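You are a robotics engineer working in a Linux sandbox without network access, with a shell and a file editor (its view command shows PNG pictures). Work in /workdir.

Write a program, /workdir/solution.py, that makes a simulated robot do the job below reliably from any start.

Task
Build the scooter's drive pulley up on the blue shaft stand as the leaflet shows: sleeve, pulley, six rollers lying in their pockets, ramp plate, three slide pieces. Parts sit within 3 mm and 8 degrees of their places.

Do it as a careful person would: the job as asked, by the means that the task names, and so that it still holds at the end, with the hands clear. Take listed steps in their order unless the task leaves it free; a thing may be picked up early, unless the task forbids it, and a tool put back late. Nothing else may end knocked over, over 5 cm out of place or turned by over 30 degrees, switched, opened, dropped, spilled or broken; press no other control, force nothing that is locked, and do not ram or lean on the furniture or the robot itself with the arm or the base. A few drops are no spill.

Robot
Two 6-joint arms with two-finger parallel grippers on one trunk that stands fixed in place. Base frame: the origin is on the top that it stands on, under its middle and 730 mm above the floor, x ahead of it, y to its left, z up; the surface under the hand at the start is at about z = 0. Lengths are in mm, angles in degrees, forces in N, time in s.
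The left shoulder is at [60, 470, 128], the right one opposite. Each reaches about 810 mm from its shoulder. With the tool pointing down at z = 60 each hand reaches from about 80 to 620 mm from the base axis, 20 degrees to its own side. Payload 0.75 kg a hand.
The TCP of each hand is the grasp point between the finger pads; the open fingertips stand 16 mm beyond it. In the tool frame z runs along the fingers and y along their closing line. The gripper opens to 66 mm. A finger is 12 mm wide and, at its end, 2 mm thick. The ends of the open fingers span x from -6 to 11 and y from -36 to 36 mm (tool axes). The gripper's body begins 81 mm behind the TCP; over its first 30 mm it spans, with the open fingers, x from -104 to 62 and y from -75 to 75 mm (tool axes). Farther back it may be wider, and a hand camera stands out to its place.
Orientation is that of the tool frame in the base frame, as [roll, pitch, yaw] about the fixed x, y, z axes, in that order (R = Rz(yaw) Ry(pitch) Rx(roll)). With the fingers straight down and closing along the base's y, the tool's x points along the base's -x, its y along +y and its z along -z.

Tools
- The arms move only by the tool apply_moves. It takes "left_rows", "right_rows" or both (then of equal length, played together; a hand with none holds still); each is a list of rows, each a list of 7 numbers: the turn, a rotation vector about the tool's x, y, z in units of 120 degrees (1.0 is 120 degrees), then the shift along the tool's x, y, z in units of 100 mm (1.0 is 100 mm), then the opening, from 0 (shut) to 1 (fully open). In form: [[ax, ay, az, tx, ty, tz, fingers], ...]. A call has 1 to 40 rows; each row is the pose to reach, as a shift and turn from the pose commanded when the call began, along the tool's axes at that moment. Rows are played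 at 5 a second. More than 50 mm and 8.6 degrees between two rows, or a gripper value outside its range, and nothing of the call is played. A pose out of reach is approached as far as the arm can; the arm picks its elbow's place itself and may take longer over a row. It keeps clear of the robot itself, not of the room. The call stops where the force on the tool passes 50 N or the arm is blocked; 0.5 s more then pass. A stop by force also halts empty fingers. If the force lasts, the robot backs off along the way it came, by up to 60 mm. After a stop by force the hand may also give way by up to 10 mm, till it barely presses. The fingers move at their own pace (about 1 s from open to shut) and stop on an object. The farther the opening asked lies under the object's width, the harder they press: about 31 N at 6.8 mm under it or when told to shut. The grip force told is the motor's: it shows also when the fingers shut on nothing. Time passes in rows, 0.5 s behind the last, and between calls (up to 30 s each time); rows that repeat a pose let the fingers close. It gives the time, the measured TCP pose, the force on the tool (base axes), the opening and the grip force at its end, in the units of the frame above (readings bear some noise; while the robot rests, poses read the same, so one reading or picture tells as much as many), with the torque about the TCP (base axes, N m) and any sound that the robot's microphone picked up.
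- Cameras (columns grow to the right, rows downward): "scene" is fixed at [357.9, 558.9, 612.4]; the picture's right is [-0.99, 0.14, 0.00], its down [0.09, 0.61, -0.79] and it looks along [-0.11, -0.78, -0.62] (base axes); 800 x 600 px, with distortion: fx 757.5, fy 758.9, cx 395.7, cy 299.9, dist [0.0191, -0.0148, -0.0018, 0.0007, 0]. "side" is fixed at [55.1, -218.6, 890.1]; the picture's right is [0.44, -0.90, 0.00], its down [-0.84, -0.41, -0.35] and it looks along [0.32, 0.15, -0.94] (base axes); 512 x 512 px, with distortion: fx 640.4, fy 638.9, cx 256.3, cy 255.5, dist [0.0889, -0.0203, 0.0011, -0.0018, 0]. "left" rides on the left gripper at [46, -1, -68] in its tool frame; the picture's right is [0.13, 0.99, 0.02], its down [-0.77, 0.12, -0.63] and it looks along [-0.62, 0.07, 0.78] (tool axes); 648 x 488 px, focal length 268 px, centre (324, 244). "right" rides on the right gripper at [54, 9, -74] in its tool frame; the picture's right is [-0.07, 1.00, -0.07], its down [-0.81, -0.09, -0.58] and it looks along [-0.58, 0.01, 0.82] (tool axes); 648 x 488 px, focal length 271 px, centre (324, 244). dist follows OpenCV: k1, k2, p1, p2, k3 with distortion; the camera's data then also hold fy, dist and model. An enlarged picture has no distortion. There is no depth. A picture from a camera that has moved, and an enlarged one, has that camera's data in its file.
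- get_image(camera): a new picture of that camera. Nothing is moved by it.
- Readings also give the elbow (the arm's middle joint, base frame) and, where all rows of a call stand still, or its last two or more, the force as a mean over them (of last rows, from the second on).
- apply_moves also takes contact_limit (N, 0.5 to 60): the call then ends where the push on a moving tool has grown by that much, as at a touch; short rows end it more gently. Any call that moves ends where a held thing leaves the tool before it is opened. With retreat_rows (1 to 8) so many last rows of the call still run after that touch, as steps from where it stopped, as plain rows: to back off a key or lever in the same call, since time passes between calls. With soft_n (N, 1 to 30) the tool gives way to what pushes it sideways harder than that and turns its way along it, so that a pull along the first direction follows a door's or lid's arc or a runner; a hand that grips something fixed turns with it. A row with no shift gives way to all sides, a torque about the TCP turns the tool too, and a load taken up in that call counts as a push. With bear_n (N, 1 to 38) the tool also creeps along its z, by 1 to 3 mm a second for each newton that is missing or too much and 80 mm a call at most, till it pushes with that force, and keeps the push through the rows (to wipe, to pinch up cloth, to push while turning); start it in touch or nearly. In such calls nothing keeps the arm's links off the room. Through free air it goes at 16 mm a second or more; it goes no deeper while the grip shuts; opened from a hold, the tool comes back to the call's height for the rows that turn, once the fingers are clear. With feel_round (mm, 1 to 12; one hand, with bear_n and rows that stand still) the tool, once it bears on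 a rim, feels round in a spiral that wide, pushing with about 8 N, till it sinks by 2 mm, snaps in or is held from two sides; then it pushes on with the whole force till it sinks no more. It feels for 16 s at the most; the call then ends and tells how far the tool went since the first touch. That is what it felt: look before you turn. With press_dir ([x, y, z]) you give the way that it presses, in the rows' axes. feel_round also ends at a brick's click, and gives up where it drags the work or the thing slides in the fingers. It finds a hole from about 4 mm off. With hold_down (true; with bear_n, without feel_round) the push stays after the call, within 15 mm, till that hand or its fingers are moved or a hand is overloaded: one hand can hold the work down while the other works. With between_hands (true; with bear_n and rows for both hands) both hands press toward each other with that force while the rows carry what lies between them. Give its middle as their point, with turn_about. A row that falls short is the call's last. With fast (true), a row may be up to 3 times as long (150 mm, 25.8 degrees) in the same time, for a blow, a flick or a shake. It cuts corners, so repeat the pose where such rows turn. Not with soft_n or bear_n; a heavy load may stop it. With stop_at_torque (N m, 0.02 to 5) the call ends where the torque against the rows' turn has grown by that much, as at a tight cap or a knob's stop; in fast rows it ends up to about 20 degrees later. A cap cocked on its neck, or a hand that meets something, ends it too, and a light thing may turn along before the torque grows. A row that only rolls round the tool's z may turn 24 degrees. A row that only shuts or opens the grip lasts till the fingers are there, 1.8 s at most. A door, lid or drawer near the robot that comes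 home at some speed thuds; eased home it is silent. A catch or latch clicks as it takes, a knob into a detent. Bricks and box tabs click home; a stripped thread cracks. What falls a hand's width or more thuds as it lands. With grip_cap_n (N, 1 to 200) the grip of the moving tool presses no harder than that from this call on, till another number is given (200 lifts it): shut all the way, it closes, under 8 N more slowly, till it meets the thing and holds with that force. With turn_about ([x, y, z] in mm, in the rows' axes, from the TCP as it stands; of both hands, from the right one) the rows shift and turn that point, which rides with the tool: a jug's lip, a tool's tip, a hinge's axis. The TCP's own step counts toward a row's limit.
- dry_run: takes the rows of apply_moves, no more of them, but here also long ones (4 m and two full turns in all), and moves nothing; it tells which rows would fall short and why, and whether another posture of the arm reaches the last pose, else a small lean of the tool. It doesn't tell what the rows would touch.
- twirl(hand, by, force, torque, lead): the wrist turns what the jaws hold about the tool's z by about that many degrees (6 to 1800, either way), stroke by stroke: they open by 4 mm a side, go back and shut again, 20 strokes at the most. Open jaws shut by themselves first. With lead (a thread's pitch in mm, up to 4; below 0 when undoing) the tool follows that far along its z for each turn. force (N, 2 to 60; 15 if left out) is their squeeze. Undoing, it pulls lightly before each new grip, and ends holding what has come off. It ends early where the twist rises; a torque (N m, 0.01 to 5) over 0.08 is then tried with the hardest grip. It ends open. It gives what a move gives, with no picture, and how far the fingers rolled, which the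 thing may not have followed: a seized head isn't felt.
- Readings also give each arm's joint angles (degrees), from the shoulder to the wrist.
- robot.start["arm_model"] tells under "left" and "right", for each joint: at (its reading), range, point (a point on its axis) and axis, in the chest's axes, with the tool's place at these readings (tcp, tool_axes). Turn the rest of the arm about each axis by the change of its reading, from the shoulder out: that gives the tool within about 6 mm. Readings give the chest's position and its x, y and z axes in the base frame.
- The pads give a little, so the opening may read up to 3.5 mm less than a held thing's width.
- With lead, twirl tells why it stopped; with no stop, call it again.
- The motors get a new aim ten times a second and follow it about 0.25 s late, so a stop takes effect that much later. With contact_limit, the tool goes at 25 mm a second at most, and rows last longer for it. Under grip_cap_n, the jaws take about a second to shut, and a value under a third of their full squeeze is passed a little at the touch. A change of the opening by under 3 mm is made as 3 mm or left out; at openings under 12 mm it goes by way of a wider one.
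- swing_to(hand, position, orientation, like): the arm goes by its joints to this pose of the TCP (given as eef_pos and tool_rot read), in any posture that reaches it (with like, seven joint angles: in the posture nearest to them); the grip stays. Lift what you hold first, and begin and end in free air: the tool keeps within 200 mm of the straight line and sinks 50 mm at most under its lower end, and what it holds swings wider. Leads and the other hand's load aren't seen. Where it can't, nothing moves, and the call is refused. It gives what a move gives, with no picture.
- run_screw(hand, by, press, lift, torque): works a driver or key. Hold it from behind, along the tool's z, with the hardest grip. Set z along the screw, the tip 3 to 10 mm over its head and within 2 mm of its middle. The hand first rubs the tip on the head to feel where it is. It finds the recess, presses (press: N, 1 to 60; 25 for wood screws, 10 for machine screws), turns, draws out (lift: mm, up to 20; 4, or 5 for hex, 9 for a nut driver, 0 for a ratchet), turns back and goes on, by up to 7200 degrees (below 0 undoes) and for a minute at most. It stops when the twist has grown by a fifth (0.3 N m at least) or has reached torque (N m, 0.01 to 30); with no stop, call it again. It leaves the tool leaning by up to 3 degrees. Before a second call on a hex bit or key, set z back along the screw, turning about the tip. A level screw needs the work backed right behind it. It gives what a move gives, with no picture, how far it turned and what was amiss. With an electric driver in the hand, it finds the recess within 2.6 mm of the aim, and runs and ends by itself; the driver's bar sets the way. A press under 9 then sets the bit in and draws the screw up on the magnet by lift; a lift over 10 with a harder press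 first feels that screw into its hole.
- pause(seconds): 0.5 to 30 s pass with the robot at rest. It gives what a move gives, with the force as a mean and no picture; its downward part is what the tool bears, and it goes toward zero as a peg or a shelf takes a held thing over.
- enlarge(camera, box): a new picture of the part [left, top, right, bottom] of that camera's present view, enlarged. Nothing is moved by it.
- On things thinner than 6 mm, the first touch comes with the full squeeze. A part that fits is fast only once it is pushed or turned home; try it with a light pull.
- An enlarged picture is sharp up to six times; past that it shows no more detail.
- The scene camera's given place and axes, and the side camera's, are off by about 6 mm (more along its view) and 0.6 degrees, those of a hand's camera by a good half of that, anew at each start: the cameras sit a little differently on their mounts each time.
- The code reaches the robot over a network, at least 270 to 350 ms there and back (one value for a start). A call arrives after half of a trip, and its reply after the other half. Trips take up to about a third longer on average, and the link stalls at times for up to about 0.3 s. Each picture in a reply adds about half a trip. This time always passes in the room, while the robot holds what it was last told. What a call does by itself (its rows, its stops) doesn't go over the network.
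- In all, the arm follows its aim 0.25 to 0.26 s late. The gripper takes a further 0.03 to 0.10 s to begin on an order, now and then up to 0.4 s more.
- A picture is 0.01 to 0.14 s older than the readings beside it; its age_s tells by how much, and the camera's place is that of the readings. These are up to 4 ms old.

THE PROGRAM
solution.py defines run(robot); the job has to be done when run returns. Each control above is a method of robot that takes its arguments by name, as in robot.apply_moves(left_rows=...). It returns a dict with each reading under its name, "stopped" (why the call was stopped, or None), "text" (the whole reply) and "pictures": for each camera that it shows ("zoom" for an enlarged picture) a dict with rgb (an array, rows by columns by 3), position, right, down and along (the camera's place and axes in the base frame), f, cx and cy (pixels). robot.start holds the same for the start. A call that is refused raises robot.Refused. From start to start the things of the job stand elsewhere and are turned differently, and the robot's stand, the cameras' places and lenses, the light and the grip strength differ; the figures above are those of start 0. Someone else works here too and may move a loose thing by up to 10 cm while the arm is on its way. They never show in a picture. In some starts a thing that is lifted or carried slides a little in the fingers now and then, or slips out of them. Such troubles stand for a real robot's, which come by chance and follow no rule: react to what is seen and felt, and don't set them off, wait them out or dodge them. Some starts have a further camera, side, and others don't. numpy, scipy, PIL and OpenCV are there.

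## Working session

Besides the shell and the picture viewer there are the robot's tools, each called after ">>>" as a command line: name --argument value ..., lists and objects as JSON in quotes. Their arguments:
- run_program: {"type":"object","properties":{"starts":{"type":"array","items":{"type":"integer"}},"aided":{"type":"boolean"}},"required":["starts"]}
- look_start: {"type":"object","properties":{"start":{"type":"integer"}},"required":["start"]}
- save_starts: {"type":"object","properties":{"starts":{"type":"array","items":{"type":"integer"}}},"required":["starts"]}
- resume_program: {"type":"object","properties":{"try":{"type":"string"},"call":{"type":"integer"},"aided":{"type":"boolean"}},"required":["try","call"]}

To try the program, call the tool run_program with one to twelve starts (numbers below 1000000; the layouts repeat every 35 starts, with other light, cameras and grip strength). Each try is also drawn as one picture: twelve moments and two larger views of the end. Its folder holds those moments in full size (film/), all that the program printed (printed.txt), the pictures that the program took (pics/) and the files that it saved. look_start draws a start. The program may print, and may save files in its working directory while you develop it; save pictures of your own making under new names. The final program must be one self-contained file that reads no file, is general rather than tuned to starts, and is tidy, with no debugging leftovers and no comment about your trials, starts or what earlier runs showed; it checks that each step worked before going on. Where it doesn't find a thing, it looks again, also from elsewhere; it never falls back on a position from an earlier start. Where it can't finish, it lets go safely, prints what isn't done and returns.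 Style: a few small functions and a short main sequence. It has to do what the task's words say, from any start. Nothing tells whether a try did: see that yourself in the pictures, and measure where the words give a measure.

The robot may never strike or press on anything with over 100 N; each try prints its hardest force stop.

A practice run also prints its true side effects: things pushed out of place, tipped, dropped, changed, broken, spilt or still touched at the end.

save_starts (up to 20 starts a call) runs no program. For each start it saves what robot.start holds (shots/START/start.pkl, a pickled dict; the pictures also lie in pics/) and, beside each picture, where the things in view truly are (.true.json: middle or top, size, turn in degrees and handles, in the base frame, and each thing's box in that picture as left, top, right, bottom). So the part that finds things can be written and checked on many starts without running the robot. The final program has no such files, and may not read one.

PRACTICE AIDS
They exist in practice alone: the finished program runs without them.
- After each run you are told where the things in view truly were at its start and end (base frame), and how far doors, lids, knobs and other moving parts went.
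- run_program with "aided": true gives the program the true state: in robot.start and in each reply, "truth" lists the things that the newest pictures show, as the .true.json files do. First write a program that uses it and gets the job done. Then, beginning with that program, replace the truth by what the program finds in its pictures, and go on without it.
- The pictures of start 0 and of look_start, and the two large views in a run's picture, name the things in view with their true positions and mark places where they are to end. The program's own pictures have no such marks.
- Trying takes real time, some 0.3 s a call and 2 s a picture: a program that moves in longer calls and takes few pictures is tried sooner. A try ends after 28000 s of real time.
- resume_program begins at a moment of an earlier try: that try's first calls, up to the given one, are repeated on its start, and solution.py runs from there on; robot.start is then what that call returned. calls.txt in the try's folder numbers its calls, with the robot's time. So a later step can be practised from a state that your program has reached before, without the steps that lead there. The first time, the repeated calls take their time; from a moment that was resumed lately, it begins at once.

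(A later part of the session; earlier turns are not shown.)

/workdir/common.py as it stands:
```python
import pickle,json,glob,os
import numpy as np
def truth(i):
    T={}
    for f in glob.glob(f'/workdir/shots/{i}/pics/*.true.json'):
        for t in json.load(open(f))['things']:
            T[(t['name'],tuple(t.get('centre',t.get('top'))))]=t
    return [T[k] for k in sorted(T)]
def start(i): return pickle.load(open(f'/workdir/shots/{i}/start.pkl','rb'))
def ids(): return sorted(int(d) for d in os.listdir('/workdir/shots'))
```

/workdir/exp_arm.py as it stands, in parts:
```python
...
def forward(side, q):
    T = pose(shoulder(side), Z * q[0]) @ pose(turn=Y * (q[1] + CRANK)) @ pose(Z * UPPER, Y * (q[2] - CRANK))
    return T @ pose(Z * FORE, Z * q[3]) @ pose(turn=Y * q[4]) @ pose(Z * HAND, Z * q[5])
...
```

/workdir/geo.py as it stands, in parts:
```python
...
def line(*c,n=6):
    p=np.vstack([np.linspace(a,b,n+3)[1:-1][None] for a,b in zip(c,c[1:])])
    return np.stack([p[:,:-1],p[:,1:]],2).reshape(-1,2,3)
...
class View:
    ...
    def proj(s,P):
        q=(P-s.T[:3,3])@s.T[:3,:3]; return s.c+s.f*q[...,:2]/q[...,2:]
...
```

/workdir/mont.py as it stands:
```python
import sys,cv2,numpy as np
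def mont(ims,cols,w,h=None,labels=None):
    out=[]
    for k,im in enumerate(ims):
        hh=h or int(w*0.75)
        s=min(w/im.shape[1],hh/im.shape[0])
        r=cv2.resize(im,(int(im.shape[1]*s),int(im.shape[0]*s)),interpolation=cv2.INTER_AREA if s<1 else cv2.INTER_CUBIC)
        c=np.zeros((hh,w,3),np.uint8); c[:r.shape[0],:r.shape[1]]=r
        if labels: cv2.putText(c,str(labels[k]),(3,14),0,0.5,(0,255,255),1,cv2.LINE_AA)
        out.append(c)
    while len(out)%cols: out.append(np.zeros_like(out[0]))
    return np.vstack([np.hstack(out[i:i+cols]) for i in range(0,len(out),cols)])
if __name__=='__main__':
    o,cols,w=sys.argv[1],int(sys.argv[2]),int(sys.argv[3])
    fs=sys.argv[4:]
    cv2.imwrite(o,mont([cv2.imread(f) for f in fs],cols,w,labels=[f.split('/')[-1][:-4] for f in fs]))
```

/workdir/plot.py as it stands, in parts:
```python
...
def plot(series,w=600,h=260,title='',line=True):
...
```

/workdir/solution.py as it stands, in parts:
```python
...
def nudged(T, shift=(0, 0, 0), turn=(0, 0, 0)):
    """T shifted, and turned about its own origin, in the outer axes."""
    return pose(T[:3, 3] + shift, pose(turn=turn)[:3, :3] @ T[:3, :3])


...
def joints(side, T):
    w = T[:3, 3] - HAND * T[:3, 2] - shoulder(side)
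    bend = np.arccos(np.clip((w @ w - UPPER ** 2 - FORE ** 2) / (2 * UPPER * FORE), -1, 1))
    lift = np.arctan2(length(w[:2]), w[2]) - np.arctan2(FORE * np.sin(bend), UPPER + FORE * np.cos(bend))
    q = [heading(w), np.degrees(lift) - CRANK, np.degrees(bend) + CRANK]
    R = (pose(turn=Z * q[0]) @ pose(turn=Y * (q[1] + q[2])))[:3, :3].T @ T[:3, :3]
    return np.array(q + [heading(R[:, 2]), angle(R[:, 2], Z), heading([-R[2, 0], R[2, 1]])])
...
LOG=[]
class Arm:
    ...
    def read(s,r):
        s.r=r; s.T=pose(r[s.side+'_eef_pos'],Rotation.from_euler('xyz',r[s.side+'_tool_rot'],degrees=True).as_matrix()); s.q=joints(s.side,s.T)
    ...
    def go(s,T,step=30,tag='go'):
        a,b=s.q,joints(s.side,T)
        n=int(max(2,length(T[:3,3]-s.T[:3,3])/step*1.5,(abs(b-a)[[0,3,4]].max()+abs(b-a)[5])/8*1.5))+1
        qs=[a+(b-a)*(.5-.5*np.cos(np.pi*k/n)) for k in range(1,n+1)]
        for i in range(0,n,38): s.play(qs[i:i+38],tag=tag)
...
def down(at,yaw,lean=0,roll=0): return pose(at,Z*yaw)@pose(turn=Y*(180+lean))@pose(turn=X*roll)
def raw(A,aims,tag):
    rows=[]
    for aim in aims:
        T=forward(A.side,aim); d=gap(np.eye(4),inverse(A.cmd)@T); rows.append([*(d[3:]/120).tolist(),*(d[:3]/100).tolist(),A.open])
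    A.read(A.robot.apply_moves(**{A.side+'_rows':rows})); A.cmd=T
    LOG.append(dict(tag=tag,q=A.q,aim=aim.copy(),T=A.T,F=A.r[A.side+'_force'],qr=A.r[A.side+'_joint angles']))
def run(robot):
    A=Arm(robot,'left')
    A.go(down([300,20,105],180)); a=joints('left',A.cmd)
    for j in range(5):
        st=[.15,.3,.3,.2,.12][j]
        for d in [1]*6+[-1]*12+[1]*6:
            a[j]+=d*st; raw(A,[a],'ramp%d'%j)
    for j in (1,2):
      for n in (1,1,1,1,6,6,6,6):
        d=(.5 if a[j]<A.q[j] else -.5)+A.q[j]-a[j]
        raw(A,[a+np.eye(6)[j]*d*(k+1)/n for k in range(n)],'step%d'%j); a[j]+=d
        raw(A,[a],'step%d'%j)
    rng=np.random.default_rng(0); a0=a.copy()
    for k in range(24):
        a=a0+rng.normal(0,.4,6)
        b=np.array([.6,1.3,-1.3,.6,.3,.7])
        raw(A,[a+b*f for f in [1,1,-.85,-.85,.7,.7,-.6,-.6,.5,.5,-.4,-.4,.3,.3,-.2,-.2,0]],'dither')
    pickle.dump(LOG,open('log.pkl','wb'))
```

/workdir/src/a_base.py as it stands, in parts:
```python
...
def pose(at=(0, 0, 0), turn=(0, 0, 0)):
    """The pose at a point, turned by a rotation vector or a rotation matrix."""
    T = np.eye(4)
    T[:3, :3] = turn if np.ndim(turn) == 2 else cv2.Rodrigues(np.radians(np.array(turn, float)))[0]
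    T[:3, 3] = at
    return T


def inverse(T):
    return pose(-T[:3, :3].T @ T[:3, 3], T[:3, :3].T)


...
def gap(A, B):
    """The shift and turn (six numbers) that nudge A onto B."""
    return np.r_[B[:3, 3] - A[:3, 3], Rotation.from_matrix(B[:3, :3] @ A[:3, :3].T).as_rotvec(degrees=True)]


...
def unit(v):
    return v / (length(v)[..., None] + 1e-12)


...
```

View /workdir/v/a.png

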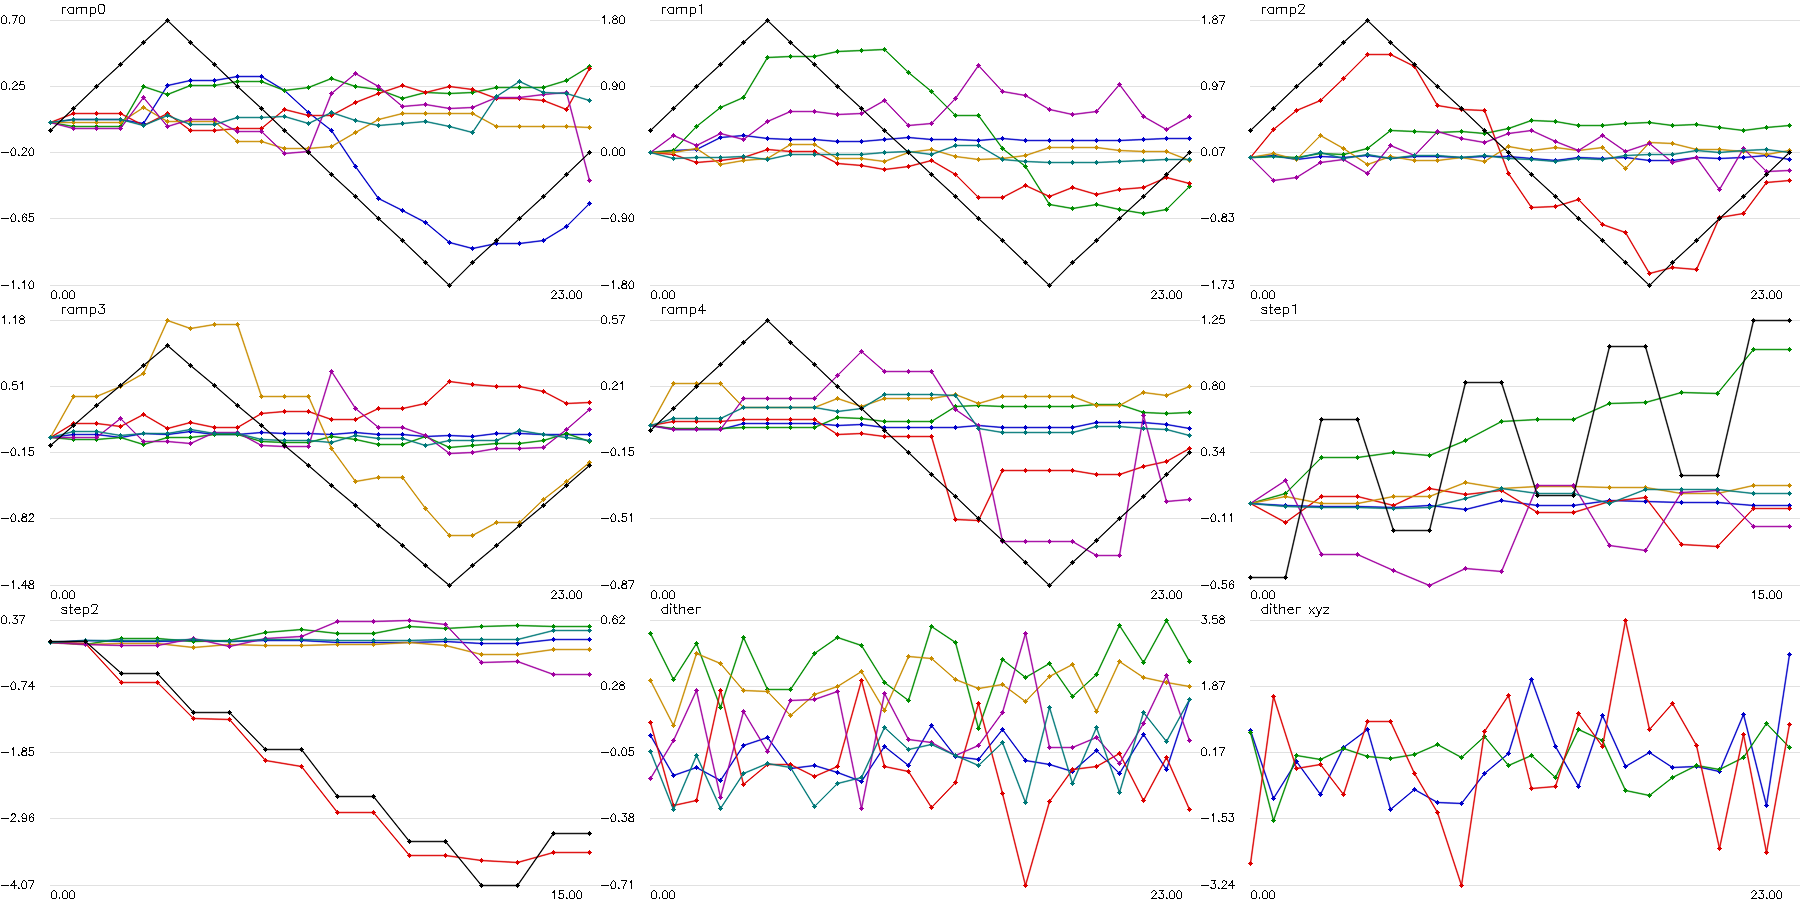

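```bash
cd /workdir; python3 - <<'E'
s=open('solution.py').read()
s=s[:s.index('def run(robot)')]+'''
def cart(A,ds,tag,**kw):
    rows=[[0,0,0,*(A.cmd[:3,:3].T@d/100).tolist(),1] for d in ds]
    A.read(A.robot.apply_moves(**{A.side+'_rows':rows},**kw)); A.cmd=nudged(A.cmd,ds[-1])
    LOG.append(dict(tag=tag,q=A.q,aim=joints(A.side,A.cmd),T=A.T,F=A.r[A.side+'_force'],qr=A.r[A.side+'_joint angles'],t=A.r['time']))
def run(robot):
    A=Arm(robot,'left')
    A.go(down([300,20,125],180))
    for st,n in ((1.5,1),(.4,1),(1.5,6)):
        for d in [1]*10+[-1]*10: cart(A,[X*d*st*(k+1)/n for k in range(n)],'x%s_%d'%(st,n))
    for d in range(16): cart(A,[-Z*1.5],'z')
    a=joints('left',A.cmd)
    for j in (4,):
        st=[.15,.3,.3,.2,.12][j]
        for d in [1]*6+[-1]*12+[1]*6:
            a[j]+=d*st; raw(A,[a],'ramp%d'%j)
    pickle.dump(LOG,open('log.pkl','wb'))
'''
open('solution.py','w').write(s)
E
```

```text
(no output)
```

>>> run_program --starts '[0,15,9]'

```text
start 0: the program ran to its end; ended at 133 s after 102 calls; force stops 0; side effects: none; picture: runs/008_start0/film.png
truly, at the start (base frame, mm): blue shaft stand middle [301.0, -51.0, 39.0], turned -99.0 degrees; steel sleeve middle [423.0, -76.0, 26.0], turned 135.0 degrees; drive pulley middle [273.0, 101.0, 29.0], turned 112.0 degrees; gold ramp plate middle [377.0, -226.0, 14.0], turned 96.0 degrees; red roller middle [251.0, -168.0, 17.0], turned 172.0 degrees; red roller middle [252.0, -196.0, 17.0], turned 166.0 degrees; red roller middle [437.0, 38.0, 17.0], turned 47.0 degrees; red roller middle [216.0, -151.0, 17.0], turned 159.0 degrees; red roller middle [189.0, -193.0, 17.0], turned 157.0 degrees; red roller middle [379.0, -141.0, 17.0], turned -61.0 degrees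; black slide piece middle [416.0, -132.0, 19.0], turned 161.0 degrees; black slide piece middle [245.0, -240.0, 19.0], turned 98.0 degrees; black slide piece middle [153.0, -263.0, 19.0], turned 65.0 degrees; pulley parts board middle [304.0, -66.0, 10.0], turned -98.0 degrees; pulley leaflet middle [578.0, -59.0, 133.0], turned -94.0 degrees
truly, at the end (base frame, mm): blue shaft stand middle [301.0, -51.0, 39.0], turned -99.0 degrees; steel sleeve middle [423.0, -76.0, 26.0], turned 135.0 degrees; drive pulley middle [273.0, 101.0, 29.0], turned 112.0 degrees; gold ramp plate middle [377.0, -226.0, 14.0], turned 96.0 degrees; red roller middle [251.0, -168.0, 17.0], turned 172.0 degrees; red roller middle [252.0, -196.0, 17.0], turned 166.0 degrees; red roller middle [437.0, 38.0, 17.0], turned 47.0 degrees; red roller middle [216.0, -151.0, 17.0], turned 159.0 degrees; red roller middle [189.0, -193.0, 17.0], turned 157.0 degrees; red roller middle [379.0, -141.0, 17.0], turned -61.0 degrees; black slide piece middle [416.0, -132.0, 19.0], turned 161.0 degrees; black slide piece middle [245.0, -240.0, 19.0], turned 98.0 degrees; black slide piece middle [153.0, -263.0, 19.0], turned 65.0 degrees; pulley parts board middle [304.0, -66.0, 10.0], turned -98.0 degrees; pulley leaflet middle [578.0, -59.0, 133.0], turned -94.0 degrees

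start 15: the program ran to its end; ended at 134 s after 101 calls; force stops 0; side effects: none; picture: runs/008_start15/film.png
truly, at the start (base frame, mm): blue shaft stand middle [278.0, -2.0, 31.0], turned -171.0 degrees; steel sleeve middle [380.0, 115.0, 18.0], turned -25.0 degrees; drive pulley middle [267.0, 163.0, 22.0], turned -124.0 degrees; gold ramp plate middle [402.0, -150.0, 7.0], turned 153.0 degrees; red roller middle [389.0, -14.0, 11.0], turned 122.0 degrees; red roller middle [295.0, -93.0, 11.0], turned 3.0 degrees; red roller middle [300.0, -175.0, 11.0], turned -8.0 degrees; red roller middle [239.0, -96.0, 11.0], turned 3.0 degrees; red roller middle [241.0, -143.0, 11.0], turned 3.0 degrees; red roller middle [244.0, -190.0, 11.0], turned -48.0 degrees; black slide piece middle [315.0, -127.0, 12.0], turned -95.0 degrees; black slide piece middle [369.0, 178.0, 12.0], turned -147.0 degrees; black slide piece middle [403.0, 75.0, 12.0], turned 150.0 degrees; pulley parts board middle [327.0, 12.0, 3.0], turned -87.0 degrees; pulley leaflet middle [599.0, -20.0, 126.0], turned -85.0 degrees
truly, at the end (base frame, mm): blue shaft stand middle [278.0, -2.0, 31.0], turned -171.0 degrees; steel sleeve middle [380.0, 115.0, 18.0], turned -25.0 degrees; drive pulley middle [267.0, 163.0, 22.0], turned -124.0 degrees; gold ramp plate middle [402.0, -150.0, 7.0], turned 153.0 degrees; red roller middle [389.0, -14.0, 11.0], turned 122.0 degrees; red roller middle [295.0, -93.0, 11.0], turned 3.0 degrees; red roller middle [300.0, -175.0, 11.0], turned -8.0 degrees; red roller middle [239.0, -96.0, 11.0], turned 3.0 degrees; red roller middle [241.0, -143.0, 11.0], turned 3.0 degrees; red roller middle [244.0, -190.0, 11.0], turned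 -48.0 degrees; black slide piece middle [315.0, -127.0, 12.0], turned -95.0 degrees; black slide piece middle [369.0, 178.0, 12.0], turned -147.0 degrees; black slide piece middle [403.0, 75.0, 12.0], turned 150.0 degrees; pulley parts board middle [327.0, 12.0, 3.0], turned -87.0 degrees; pulley leaflet middle [599.0, -20.0, 126.0], turned -85.0 degrees

start 9: the program ran to its end; ended at 141 s after 101 calls; force stops 0; side effects: none; picture: runs/008_start9/film.png
truly, at the start (base frame, mm): blue shaft stand middle [226.0, 17.0, 32.0], turned 104.0 degrees; steel sleeve middle [373.0, 110.0, 18.0], turned -159.0 degrees; drive pulley middle [249.0, 194.0, 22.0], turned -116.0 degrees; gold ramp plate middle [360.0, -142.0, 6.0], turned 173.0 degrees; red roller middle [264.0, -63.0, 10.0], turned -10.0 degrees; red roller middle [260.0, -130.0, 10.0], turned 180.0 degrees; red roller middle [260.0, -180.0, 10.0], turned 180.0 degrees; red roller middle [201.0, -80.0, 10.0], turned 180.0 degrees; red roller middle [200.0, -130.0, 10.0], turned 180.0 degrees; red roller middle [200.0, -179.0, 10.0], turned -176.0 degrees; black slide piece middle [393.0, 0.0, 11.0], turned 82.0 degrees; black slide piece middle [462.0, 207.0, 3.0], turned -19.0 degrees; black slide piece middle [430.0, 2.0, 11.0], turned 147.0 degrees; pulley parts board middle [302.0, 29.0, 2.0], turned -91.0 degrees; pulley leaflet middle [585.0, 26.0, 124.0], turned -91.0 degrees
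truly, at the end (base frame, mm): blue shaft stand middle [226.0, 17.0, 32.0], turned 104.0 degrees; steel sleeve middle [373.0, 110.0, 18.0], turned -159.0 degrees; drive pulley middle [249.0, 194.0, 22.0], turned -116.0 degrees; gold ramp plate middle [360.0, -142.0, 6.0], turned 173.0 degrees; red roller middle [264.0, -63.0, 10.0], turned -10.0 degrees; red roller middle [260.0, -130.0, 10.0], turned 180.0 degrees; red roller middle [260.0, -180.0, 10.0], turned 180.0 degrees; red roller middle [201.0, -80.0, 10.0], turned 180.0 degrees; red roller middle [200.0, -130.0, 10.0], turned 180.0 degrees; red roller middle [200.0, -179.0, 10.0], turned -176.0 degrees; black slide piece middle [393.0, 0.0, 11.0], turned 82.0 degrees; black slide piece middle [462.0, 207.0, 3.0], turned -19.0 degrees; black slide piece middle [430.0, 2.0, 11.0], turned 147.0 degrees; pulley parts board middle [302.0, 29.0, 2.0], turned -91.0 degrees; pulley leaflet middle [585.0, 26.0, 124.0], turned -91.0 degrees
```

```bash
cd /workdir; cat > /tmp/a.py <<'E'
import sys; sys.path.insert(0,'/workdir')
from common import *; from plot import *; from mont import mont
exec(open('src/a_base.py').read()+open('exp_arm.py').read())
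ims=[]
for tag in ['x1.5_1','x0.4_1','x1.5_6','z','ramp4']:
  for s in (0,15,9):
    L=pickle.load(open(f'runs/008_start{s}/log.pkl','rb'))
    M=[l for l in L if l['tag']==tag]; q=np.array([l['q'] for l in M]);a=np.array([l['aim'] for l in M]);p=np.array([l['T'][:3,3] for l in M])
    if tag=='ramp4': ims.append(plot([q[:,k]-q[0,k] for k in range(6)]+[a[:,4]-q[0,4]],title=tag+' s%d'%s,h=220))
    else: ims.append(plot(list((p-p[0]+(tag=='z')*np.outer(np.arange(len(p)),Z*1.5)).T),title=tag+' s%d'%s,h=220))
cv2.imwrite('v/a.png',mont(ims,3,600,220))
E
python3 /tmp/a.py
```

```text
(no output)
```

View /workdir/v/a.png

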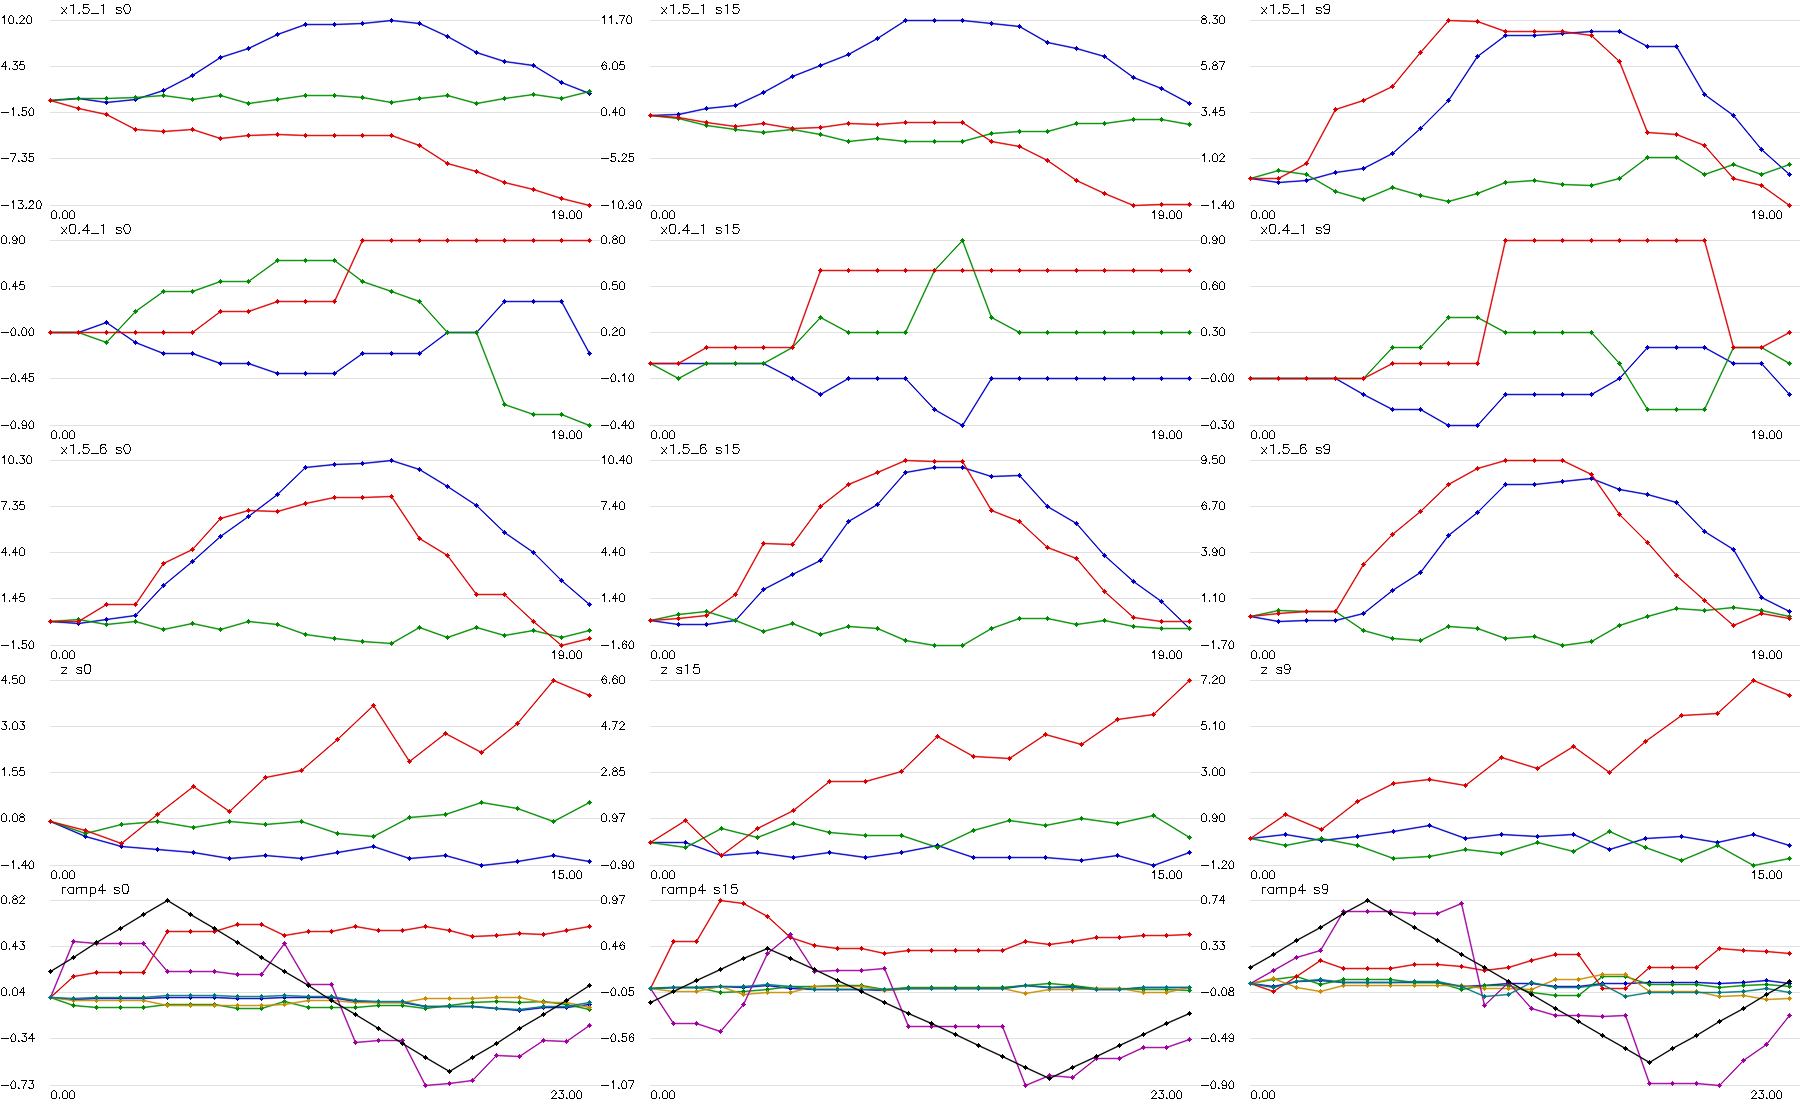

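```bash
cd /workdir; python3 - <<'E'
s=open('solution.py').read()
s=s[:s.index('def run(robot)')]+'''
def run(robot):
    A=Arm(robot,'left')
    A.go(down([300,20,125],180)); a=joints('left',A.cmd)
    for j,st,n in ((5,.1,30),(4,.06,50),(3,.06,40),(0,.03,40)):
        a[j]+=1; raw(A,[a],'pre')
        for d in range(n):
            a[j]+=st; raw(A,[a],'ramp%d'%j)
    cart(A,[-Z*k for k in range(1,25,3)],'pre')
    for d in range(40): cart(A,[-Z*.2],'z')
    pickle.dump(LOG,open('log.pkl','wb'))
'''
open('solution.py','w').write(s)
E
```

```text
(no output)
```

>>> run_program --starts '[15]'

```text
start 15: the program ran to its end; ended at 227 s after 206 calls; force stops 0; side effects: none; picture: runs/009_start15/film.png
truly, at the start (base frame, mm): blue shaft stand middle [278.0, -2.0, 31.0], turned -171.0 degrees; steel sleeve middle [380.0, 115.0, 18.0], turned -25.0 degrees; drive pulley middle [267.0, 163.0, 22.0], turned -124.0 degrees; gold ramp plate middle [402.0, -150.0, 7.0], turned 153.0 degrees; red roller middle [389.0, -14.0, 11.0], turned 122.0 degrees; red roller middle [295.0, -93.0, 11.0], turned 3.0 degrees; red roller middle [300.0, -175.0, 11.0], turned -8.0 degrees; red roller middle [239.0, -96.0, 11.0], turned 3.0 degrees; red roller middle [241.0, -143.0, 11.0], turned 3.0 degrees; red roller middle [244.0, -190.0, 11.0], turned -48.0 degrees; black slide piece middle [315.0, -127.0, 12.0], turned -95.0 degrees; black slide piece middle [369.0, 178.0, 12.0], turned -147.0 degrees; black slide piece middle [403.0, 75.0, 12.0], turned 150.0 degrees; pulley parts board middle [327.0, 12.0, 3.0], turned -87.0 degrees; pulley leaflet middle [599.0, -20.0, 126.0], turned -85.0 degrees
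truly, at the end (base frame, mm): blue shaft stand middle [278.0, -2.0, 31.0], turned -171.0 degrees; steel sleeve middle [380.0, 115.0, 18.0], turned -25.0 degrees; drive pulley middle [267.0, 163.0, 22.0], turned -124.0 degrees; gold ramp plate middle [402.0, -150.0, 7.0], turned 153.0 degrees; red roller middle [389.0, -14.0, 11.0], turned 122.0 degrees; red roller middle [295.0, -93.0, 11.0], turned 3.0 degrees; red roller middle [300.0, -175.0, 11.0], turned -8.0 degrees; red roller middle [239.0, -96.0, 11.0], turned 3.0 degrees; red roller middle [241.0, -143.0, 11.0], turned 3.0 degrees; red roller middle [244.0, -190.0, 11.0], turned -48.0 degrees; black slide piece middle [315.0, -127.0, 12.0], turned -95.0 degrees; black slide piece middle [369.0, 178.0, 12.0], turned -147.0 degrees; black slide piece middle [403.0, 75.0, 12.0], turned 150.0 degrees; pulley parts board middle [327.0, 12.0, 3.0], turned -87.0 degrees; pulley leaflet middle [599.0, -20.0, 126.0], turned -85.0 degrees
```

```bash
cd /workdir; cat > /tmp/a.py <<'E'
import sys; sys.path.insert(0,'/workdir')
from common import *; from plot import *; from mont import mont
exec(open('src/a_base.py').read()+open('exp_arm.py').read())
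ims=[]
L=pickle.load(open(f'runs/009_start15/log.pkl','rb'))
for tag in ['ramp5','ramp4','ramp3','ramp0','z']:
    M=[l for l in L if l['tag']==tag]; q=np.array([l['q'] for l in M]);a=np.array([l['aim'] for l in M]);p=np.array([l['T'][:3,3] for l in M])
    j=2 if tag=='z' else int(tag[-1])
    ims.append(plot([q[:,k]-q[0,k] for k in range(6)]+[a[:,j]-a[0,j]],title=tag,h=240))
    e=np.array([gap(forward('left',l['aim']),l['T']) for l in M]);e-=e[0]
    ims.append(plot(list(e[:,:3].T),title=tag+' pos err',h=240));ims.append(plot(list(e[:,3:].T),title=tag+' rot err',h=240))
cv2.imwrite('v/a.png',mont(ims,3,600,240))
E
python3 /tmp/a.py
```

```text
(no output)
```

View /workdir/v/a.png

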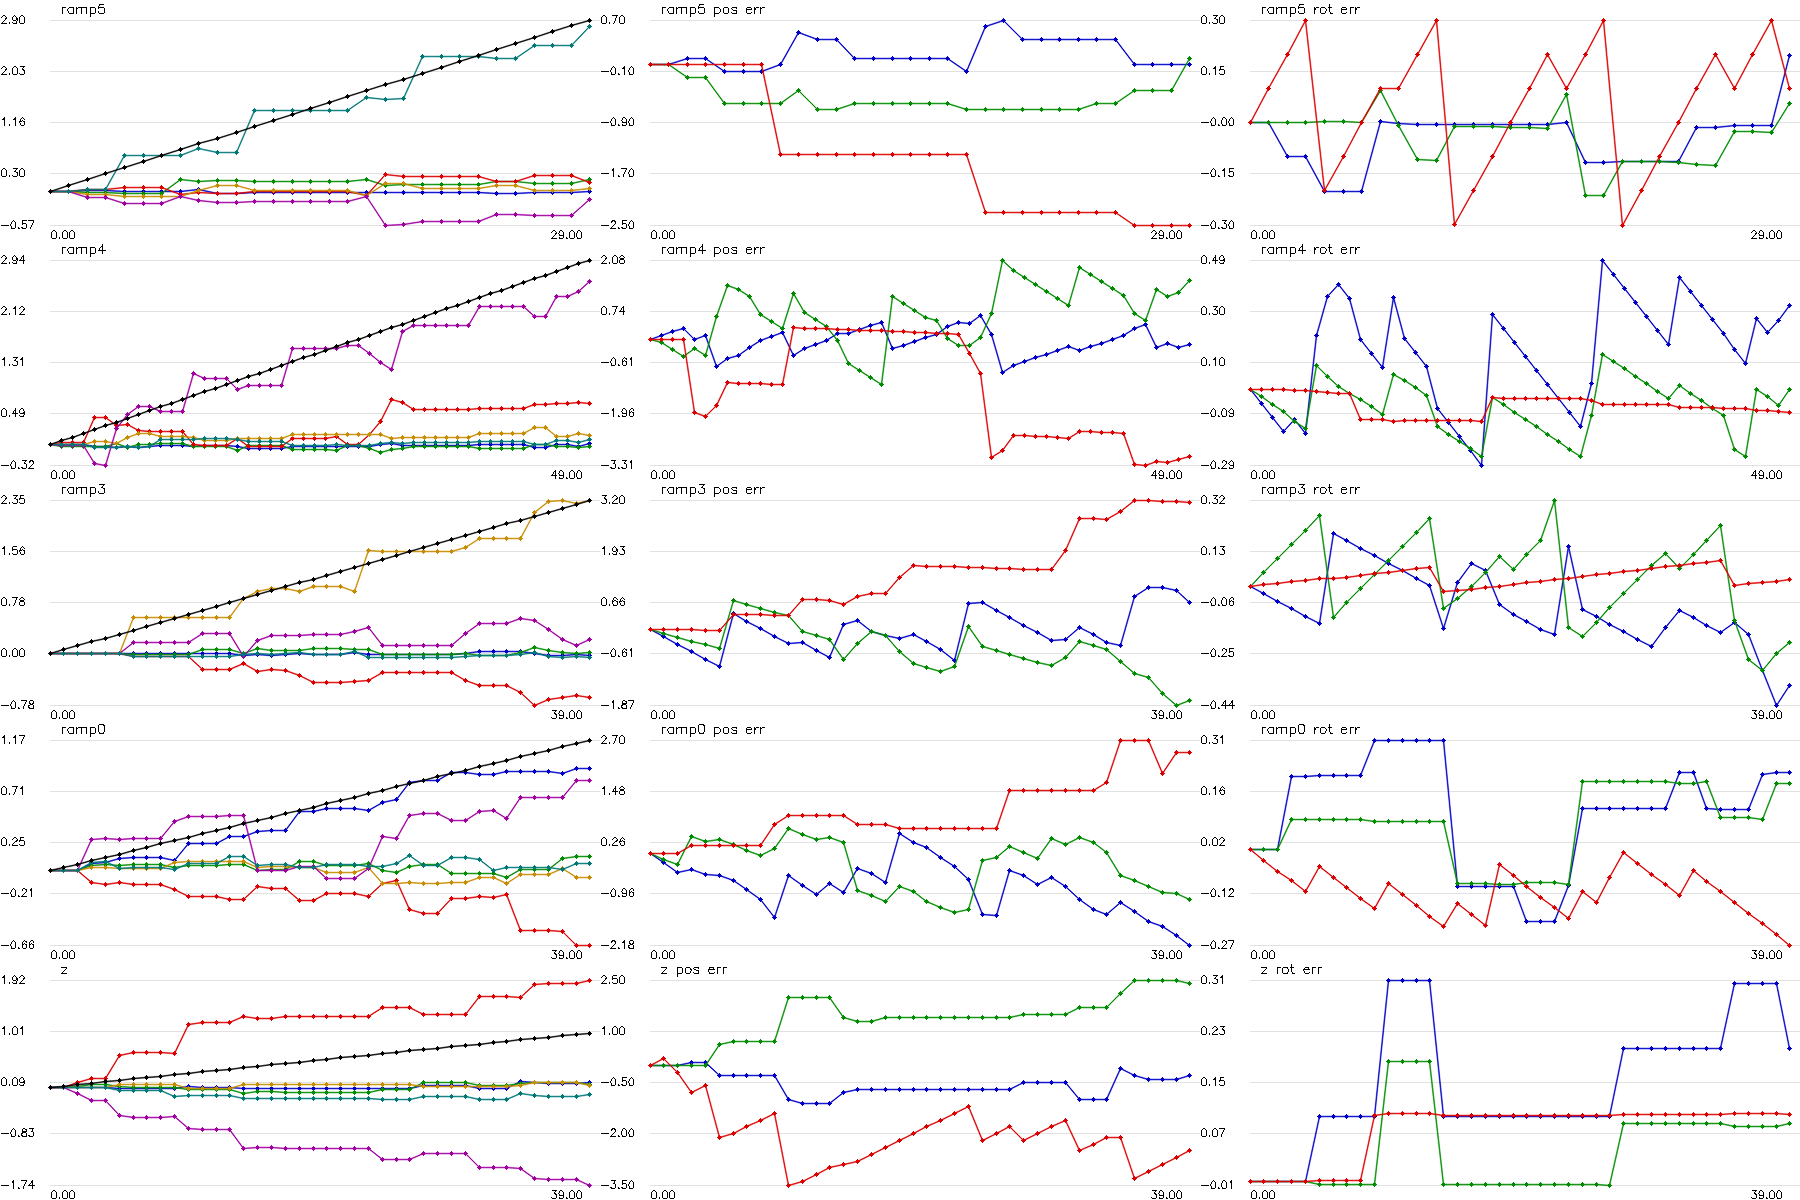

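```bash
cd /workdir; cat > /tmp/f.py <<'E'
import sys; sys.path.insert(0,'/workdir')
from geo import *; from common import *
class PV(View):
    def __init__(s,c,tool,w):
        s.bgr=c['rgb'][...,::-1].copy(); s.w=w
        s.T=inverse(tool)@pose(c['position'],Rotation.from_matrix(np.array([c['right'],c['down'],c['along']]).T).as_matrix()); s.T0=s.T.copy()
        s.f=c['f']; s.c=np.array([c['cx'],c['cy']])-.5
        s.img=cv2.GaussianBlur(np.sqrt(s.bgr.astype(np.float32)+8)*16,(0,0),0.8)
G=[]
for s in (9,15):
    L=pickle.load(open(f'runs/006_start{s}/log.pkl','rb'))
    for side in('left','right'): G.append([PV(l['pic'],l['T'],l['w']) for l in L if l['tag']=='pic' and l['zoom'] and l['side']==side]+[PV(l['pic'],l['T'],l['w']) for l in L if l['tag']=='pic' and not l['zoom'] and l['side']==side][:2])
for i in ids():
    S=start(i)
    for h in('left','right'): G.append([PV(S['pictures'][h],pose(S[h+'_eef_pos'],Rotation.from_euler('xyz',S[h+'_tool_rot'],degrees=True).as_matrix()),S[h+'_gripper_width'])])
names='xa xb z y0 t sx sy cx cy dx sa'.split()
p=np.array([6,-6,16,-.5,2,.47,.42,.47,.06,0,.47])
def model(p,w):
    xa,xb,z,y0,t,sx,sy,cx,cy,dx,sa=p; y=w/2+y0; h=32
    e=np.vstack([line([xa+sx*h,y+t+sy*h,z-h],[xa,y+t,z],n=20),line([xa,y,z],[xb,y,z],n=8),line([xb,y,z],[xb-cx*h,y+cy*h,z-h],n=20)])
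    return np.vstack([e+[dx,0,0],(e*[1,-1,1]-[dx,0,0])[:,::-1]])
def srch(v,u,n,R):
    t=np.arange(-R-2,R+3); pr=cv2.remap(v.img,(u[:,None]+n[:,None]*t[:,None]).astype(np.float32),None,cv2.INTER_LINEAR,borderMode=cv2.BORDER_REPLICATE).mean(2)
    pr=pr**2/256; g=(pr[:,2:]-pr[:,:-2])/2; t=t[1:-1]
    pk=(g[:,1:-1]>g[:,:-2])&(g[:,1:-1]>=g[:,2:])&(g[:,1:-1]>3)
    off=t[1:-1]+0.5*(g[:,:-2]-g[:,2:])/np.minimum(g[:,:-2]-2*g[:,1:-1]+g[:,2:],-1e-6)*pk
    sc=np.where(pk,g[:,1:-1]/pr[:,:-4],0); k=sc.argmax(1); i=np.arange(len(u)); return off[i,k],sc[i,k]>0
D=np.zeros((len(G),6))
for it,R in enumerate([25,25,15,10,8,6,4,3,3,2,2]):
    N=len(p)+6*len(G);H=np.zeros((N,N));b=np.zeros(N);rs=[]
    for k,g in enumerate(G):
        idx=np.r_[np.arange(len(p)),len(p)+6*k+np.arange(6)]
        for v in g:
            def U(x): v.T=nudged(v.T0,x[-6:-3],x[-3:]); return v.proj(model(x[:-6],v.w))
            x=np.r_[p,D[k]];u0=U(x);u=u0.mean(1);n=unit(u0[:,1]-u0[:,0])[:,::-1]*[-1,1]
            d,f=srch(v,u,n,int(R*(v.f/300 if it<4 else 1))); f&=(u>2).all(1)&(u<[645,485]).all(1); w=f/(1+(d/(R*.35))**2)/3; rs+=list(d[f])
            J=np.array([((U(x+e).mean(1)-u)*n).sum(1)/.01 for e in np.eye(len(x))*.01]).T
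            H[np.ix_(idx,idx)]+=J.T@(J*w[:,None]);b[idx]+=J.T@(w*d)
        W=np.r_[[1/2**2]*3,[1/.2**2]*3];H[idx[-6:],idx[-6:]]+=W;b[idx[-6:]]-=W*D[k]
    H[range(len(p)),range(len(p))]+=1e9 if it<2 else 1
    x=np.linalg.solve(H,b);p+=x[:len(p)];D+=x[len(p):].reshape(-1,6)
print(dict(zip(names,p.round(3).tolist())),np.median(np.abs(rs)),D.mean(0).round(2),D.std(0).round(2),abs(D).max(0).round(2));print(D[:4].round(2),D[[4+18,4+19,4+30,4+31]].round(2),sep='\n')
ims=[]
for k,j in((0,0),(1,1),(2,2),(8,0)):
    v=G[k][j];v.T=nudged(v.T0,D[k,:3],D[k,3:]);im=(255*(v.bgr/255)**.6).astype(np.uint8)
    for q in v.proj(model(p,v.w)).mean(1): cv2.circle(im,tuple((q*16).astype(int).tolist()),16,(255,0,255),-1,cv2.LINE_AA,4)
    ims.append(im)
cv2.imwrite('v/a.png',mont(ims,2,648,488))
E
python3 /tmp/f.py
```

```text
{'xa': 7.306, 'xb': -2.485, 'z': 17.383, 'y0': -0.116, 't': 2.274, 'sx': 0.202, 'sy': 0.434, 'cx': 0.361, 'cy': 0.101, 'dx': -0.01, 'sa': 0.47} 0.13607293367385864 [-0.   -1.04  0.    0.01  0.    0.01] [2.67 2.16 3.74 0.09 0.04 0.13] [5.97 5.5  8.83 0.41 0.1  0.34]
[[-1.26 -5.5  -1.65  0.05 -0.1  -0.16]
 [-2.75 -1.19  3.93  0.41 -0.03  0.14]
 [ 0.72 -2.84 -0.98  0.04 -0.01 -0.03]
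 [ 0.41 -0.46  0.69 -0.21 -0.05 -0.17]]
[[-1.75 -5.43 -1.61 -0.08 -0.04  0.34]
 [-2.55 -1.87  3.76  0.08 -0.02 -0.05]
 [ 0.63 -2.89 -0.59  0.04 -0.   -0.  ]
 [ 0.53  0.28  1.13 -0.   -0.01 -0.01]]
```

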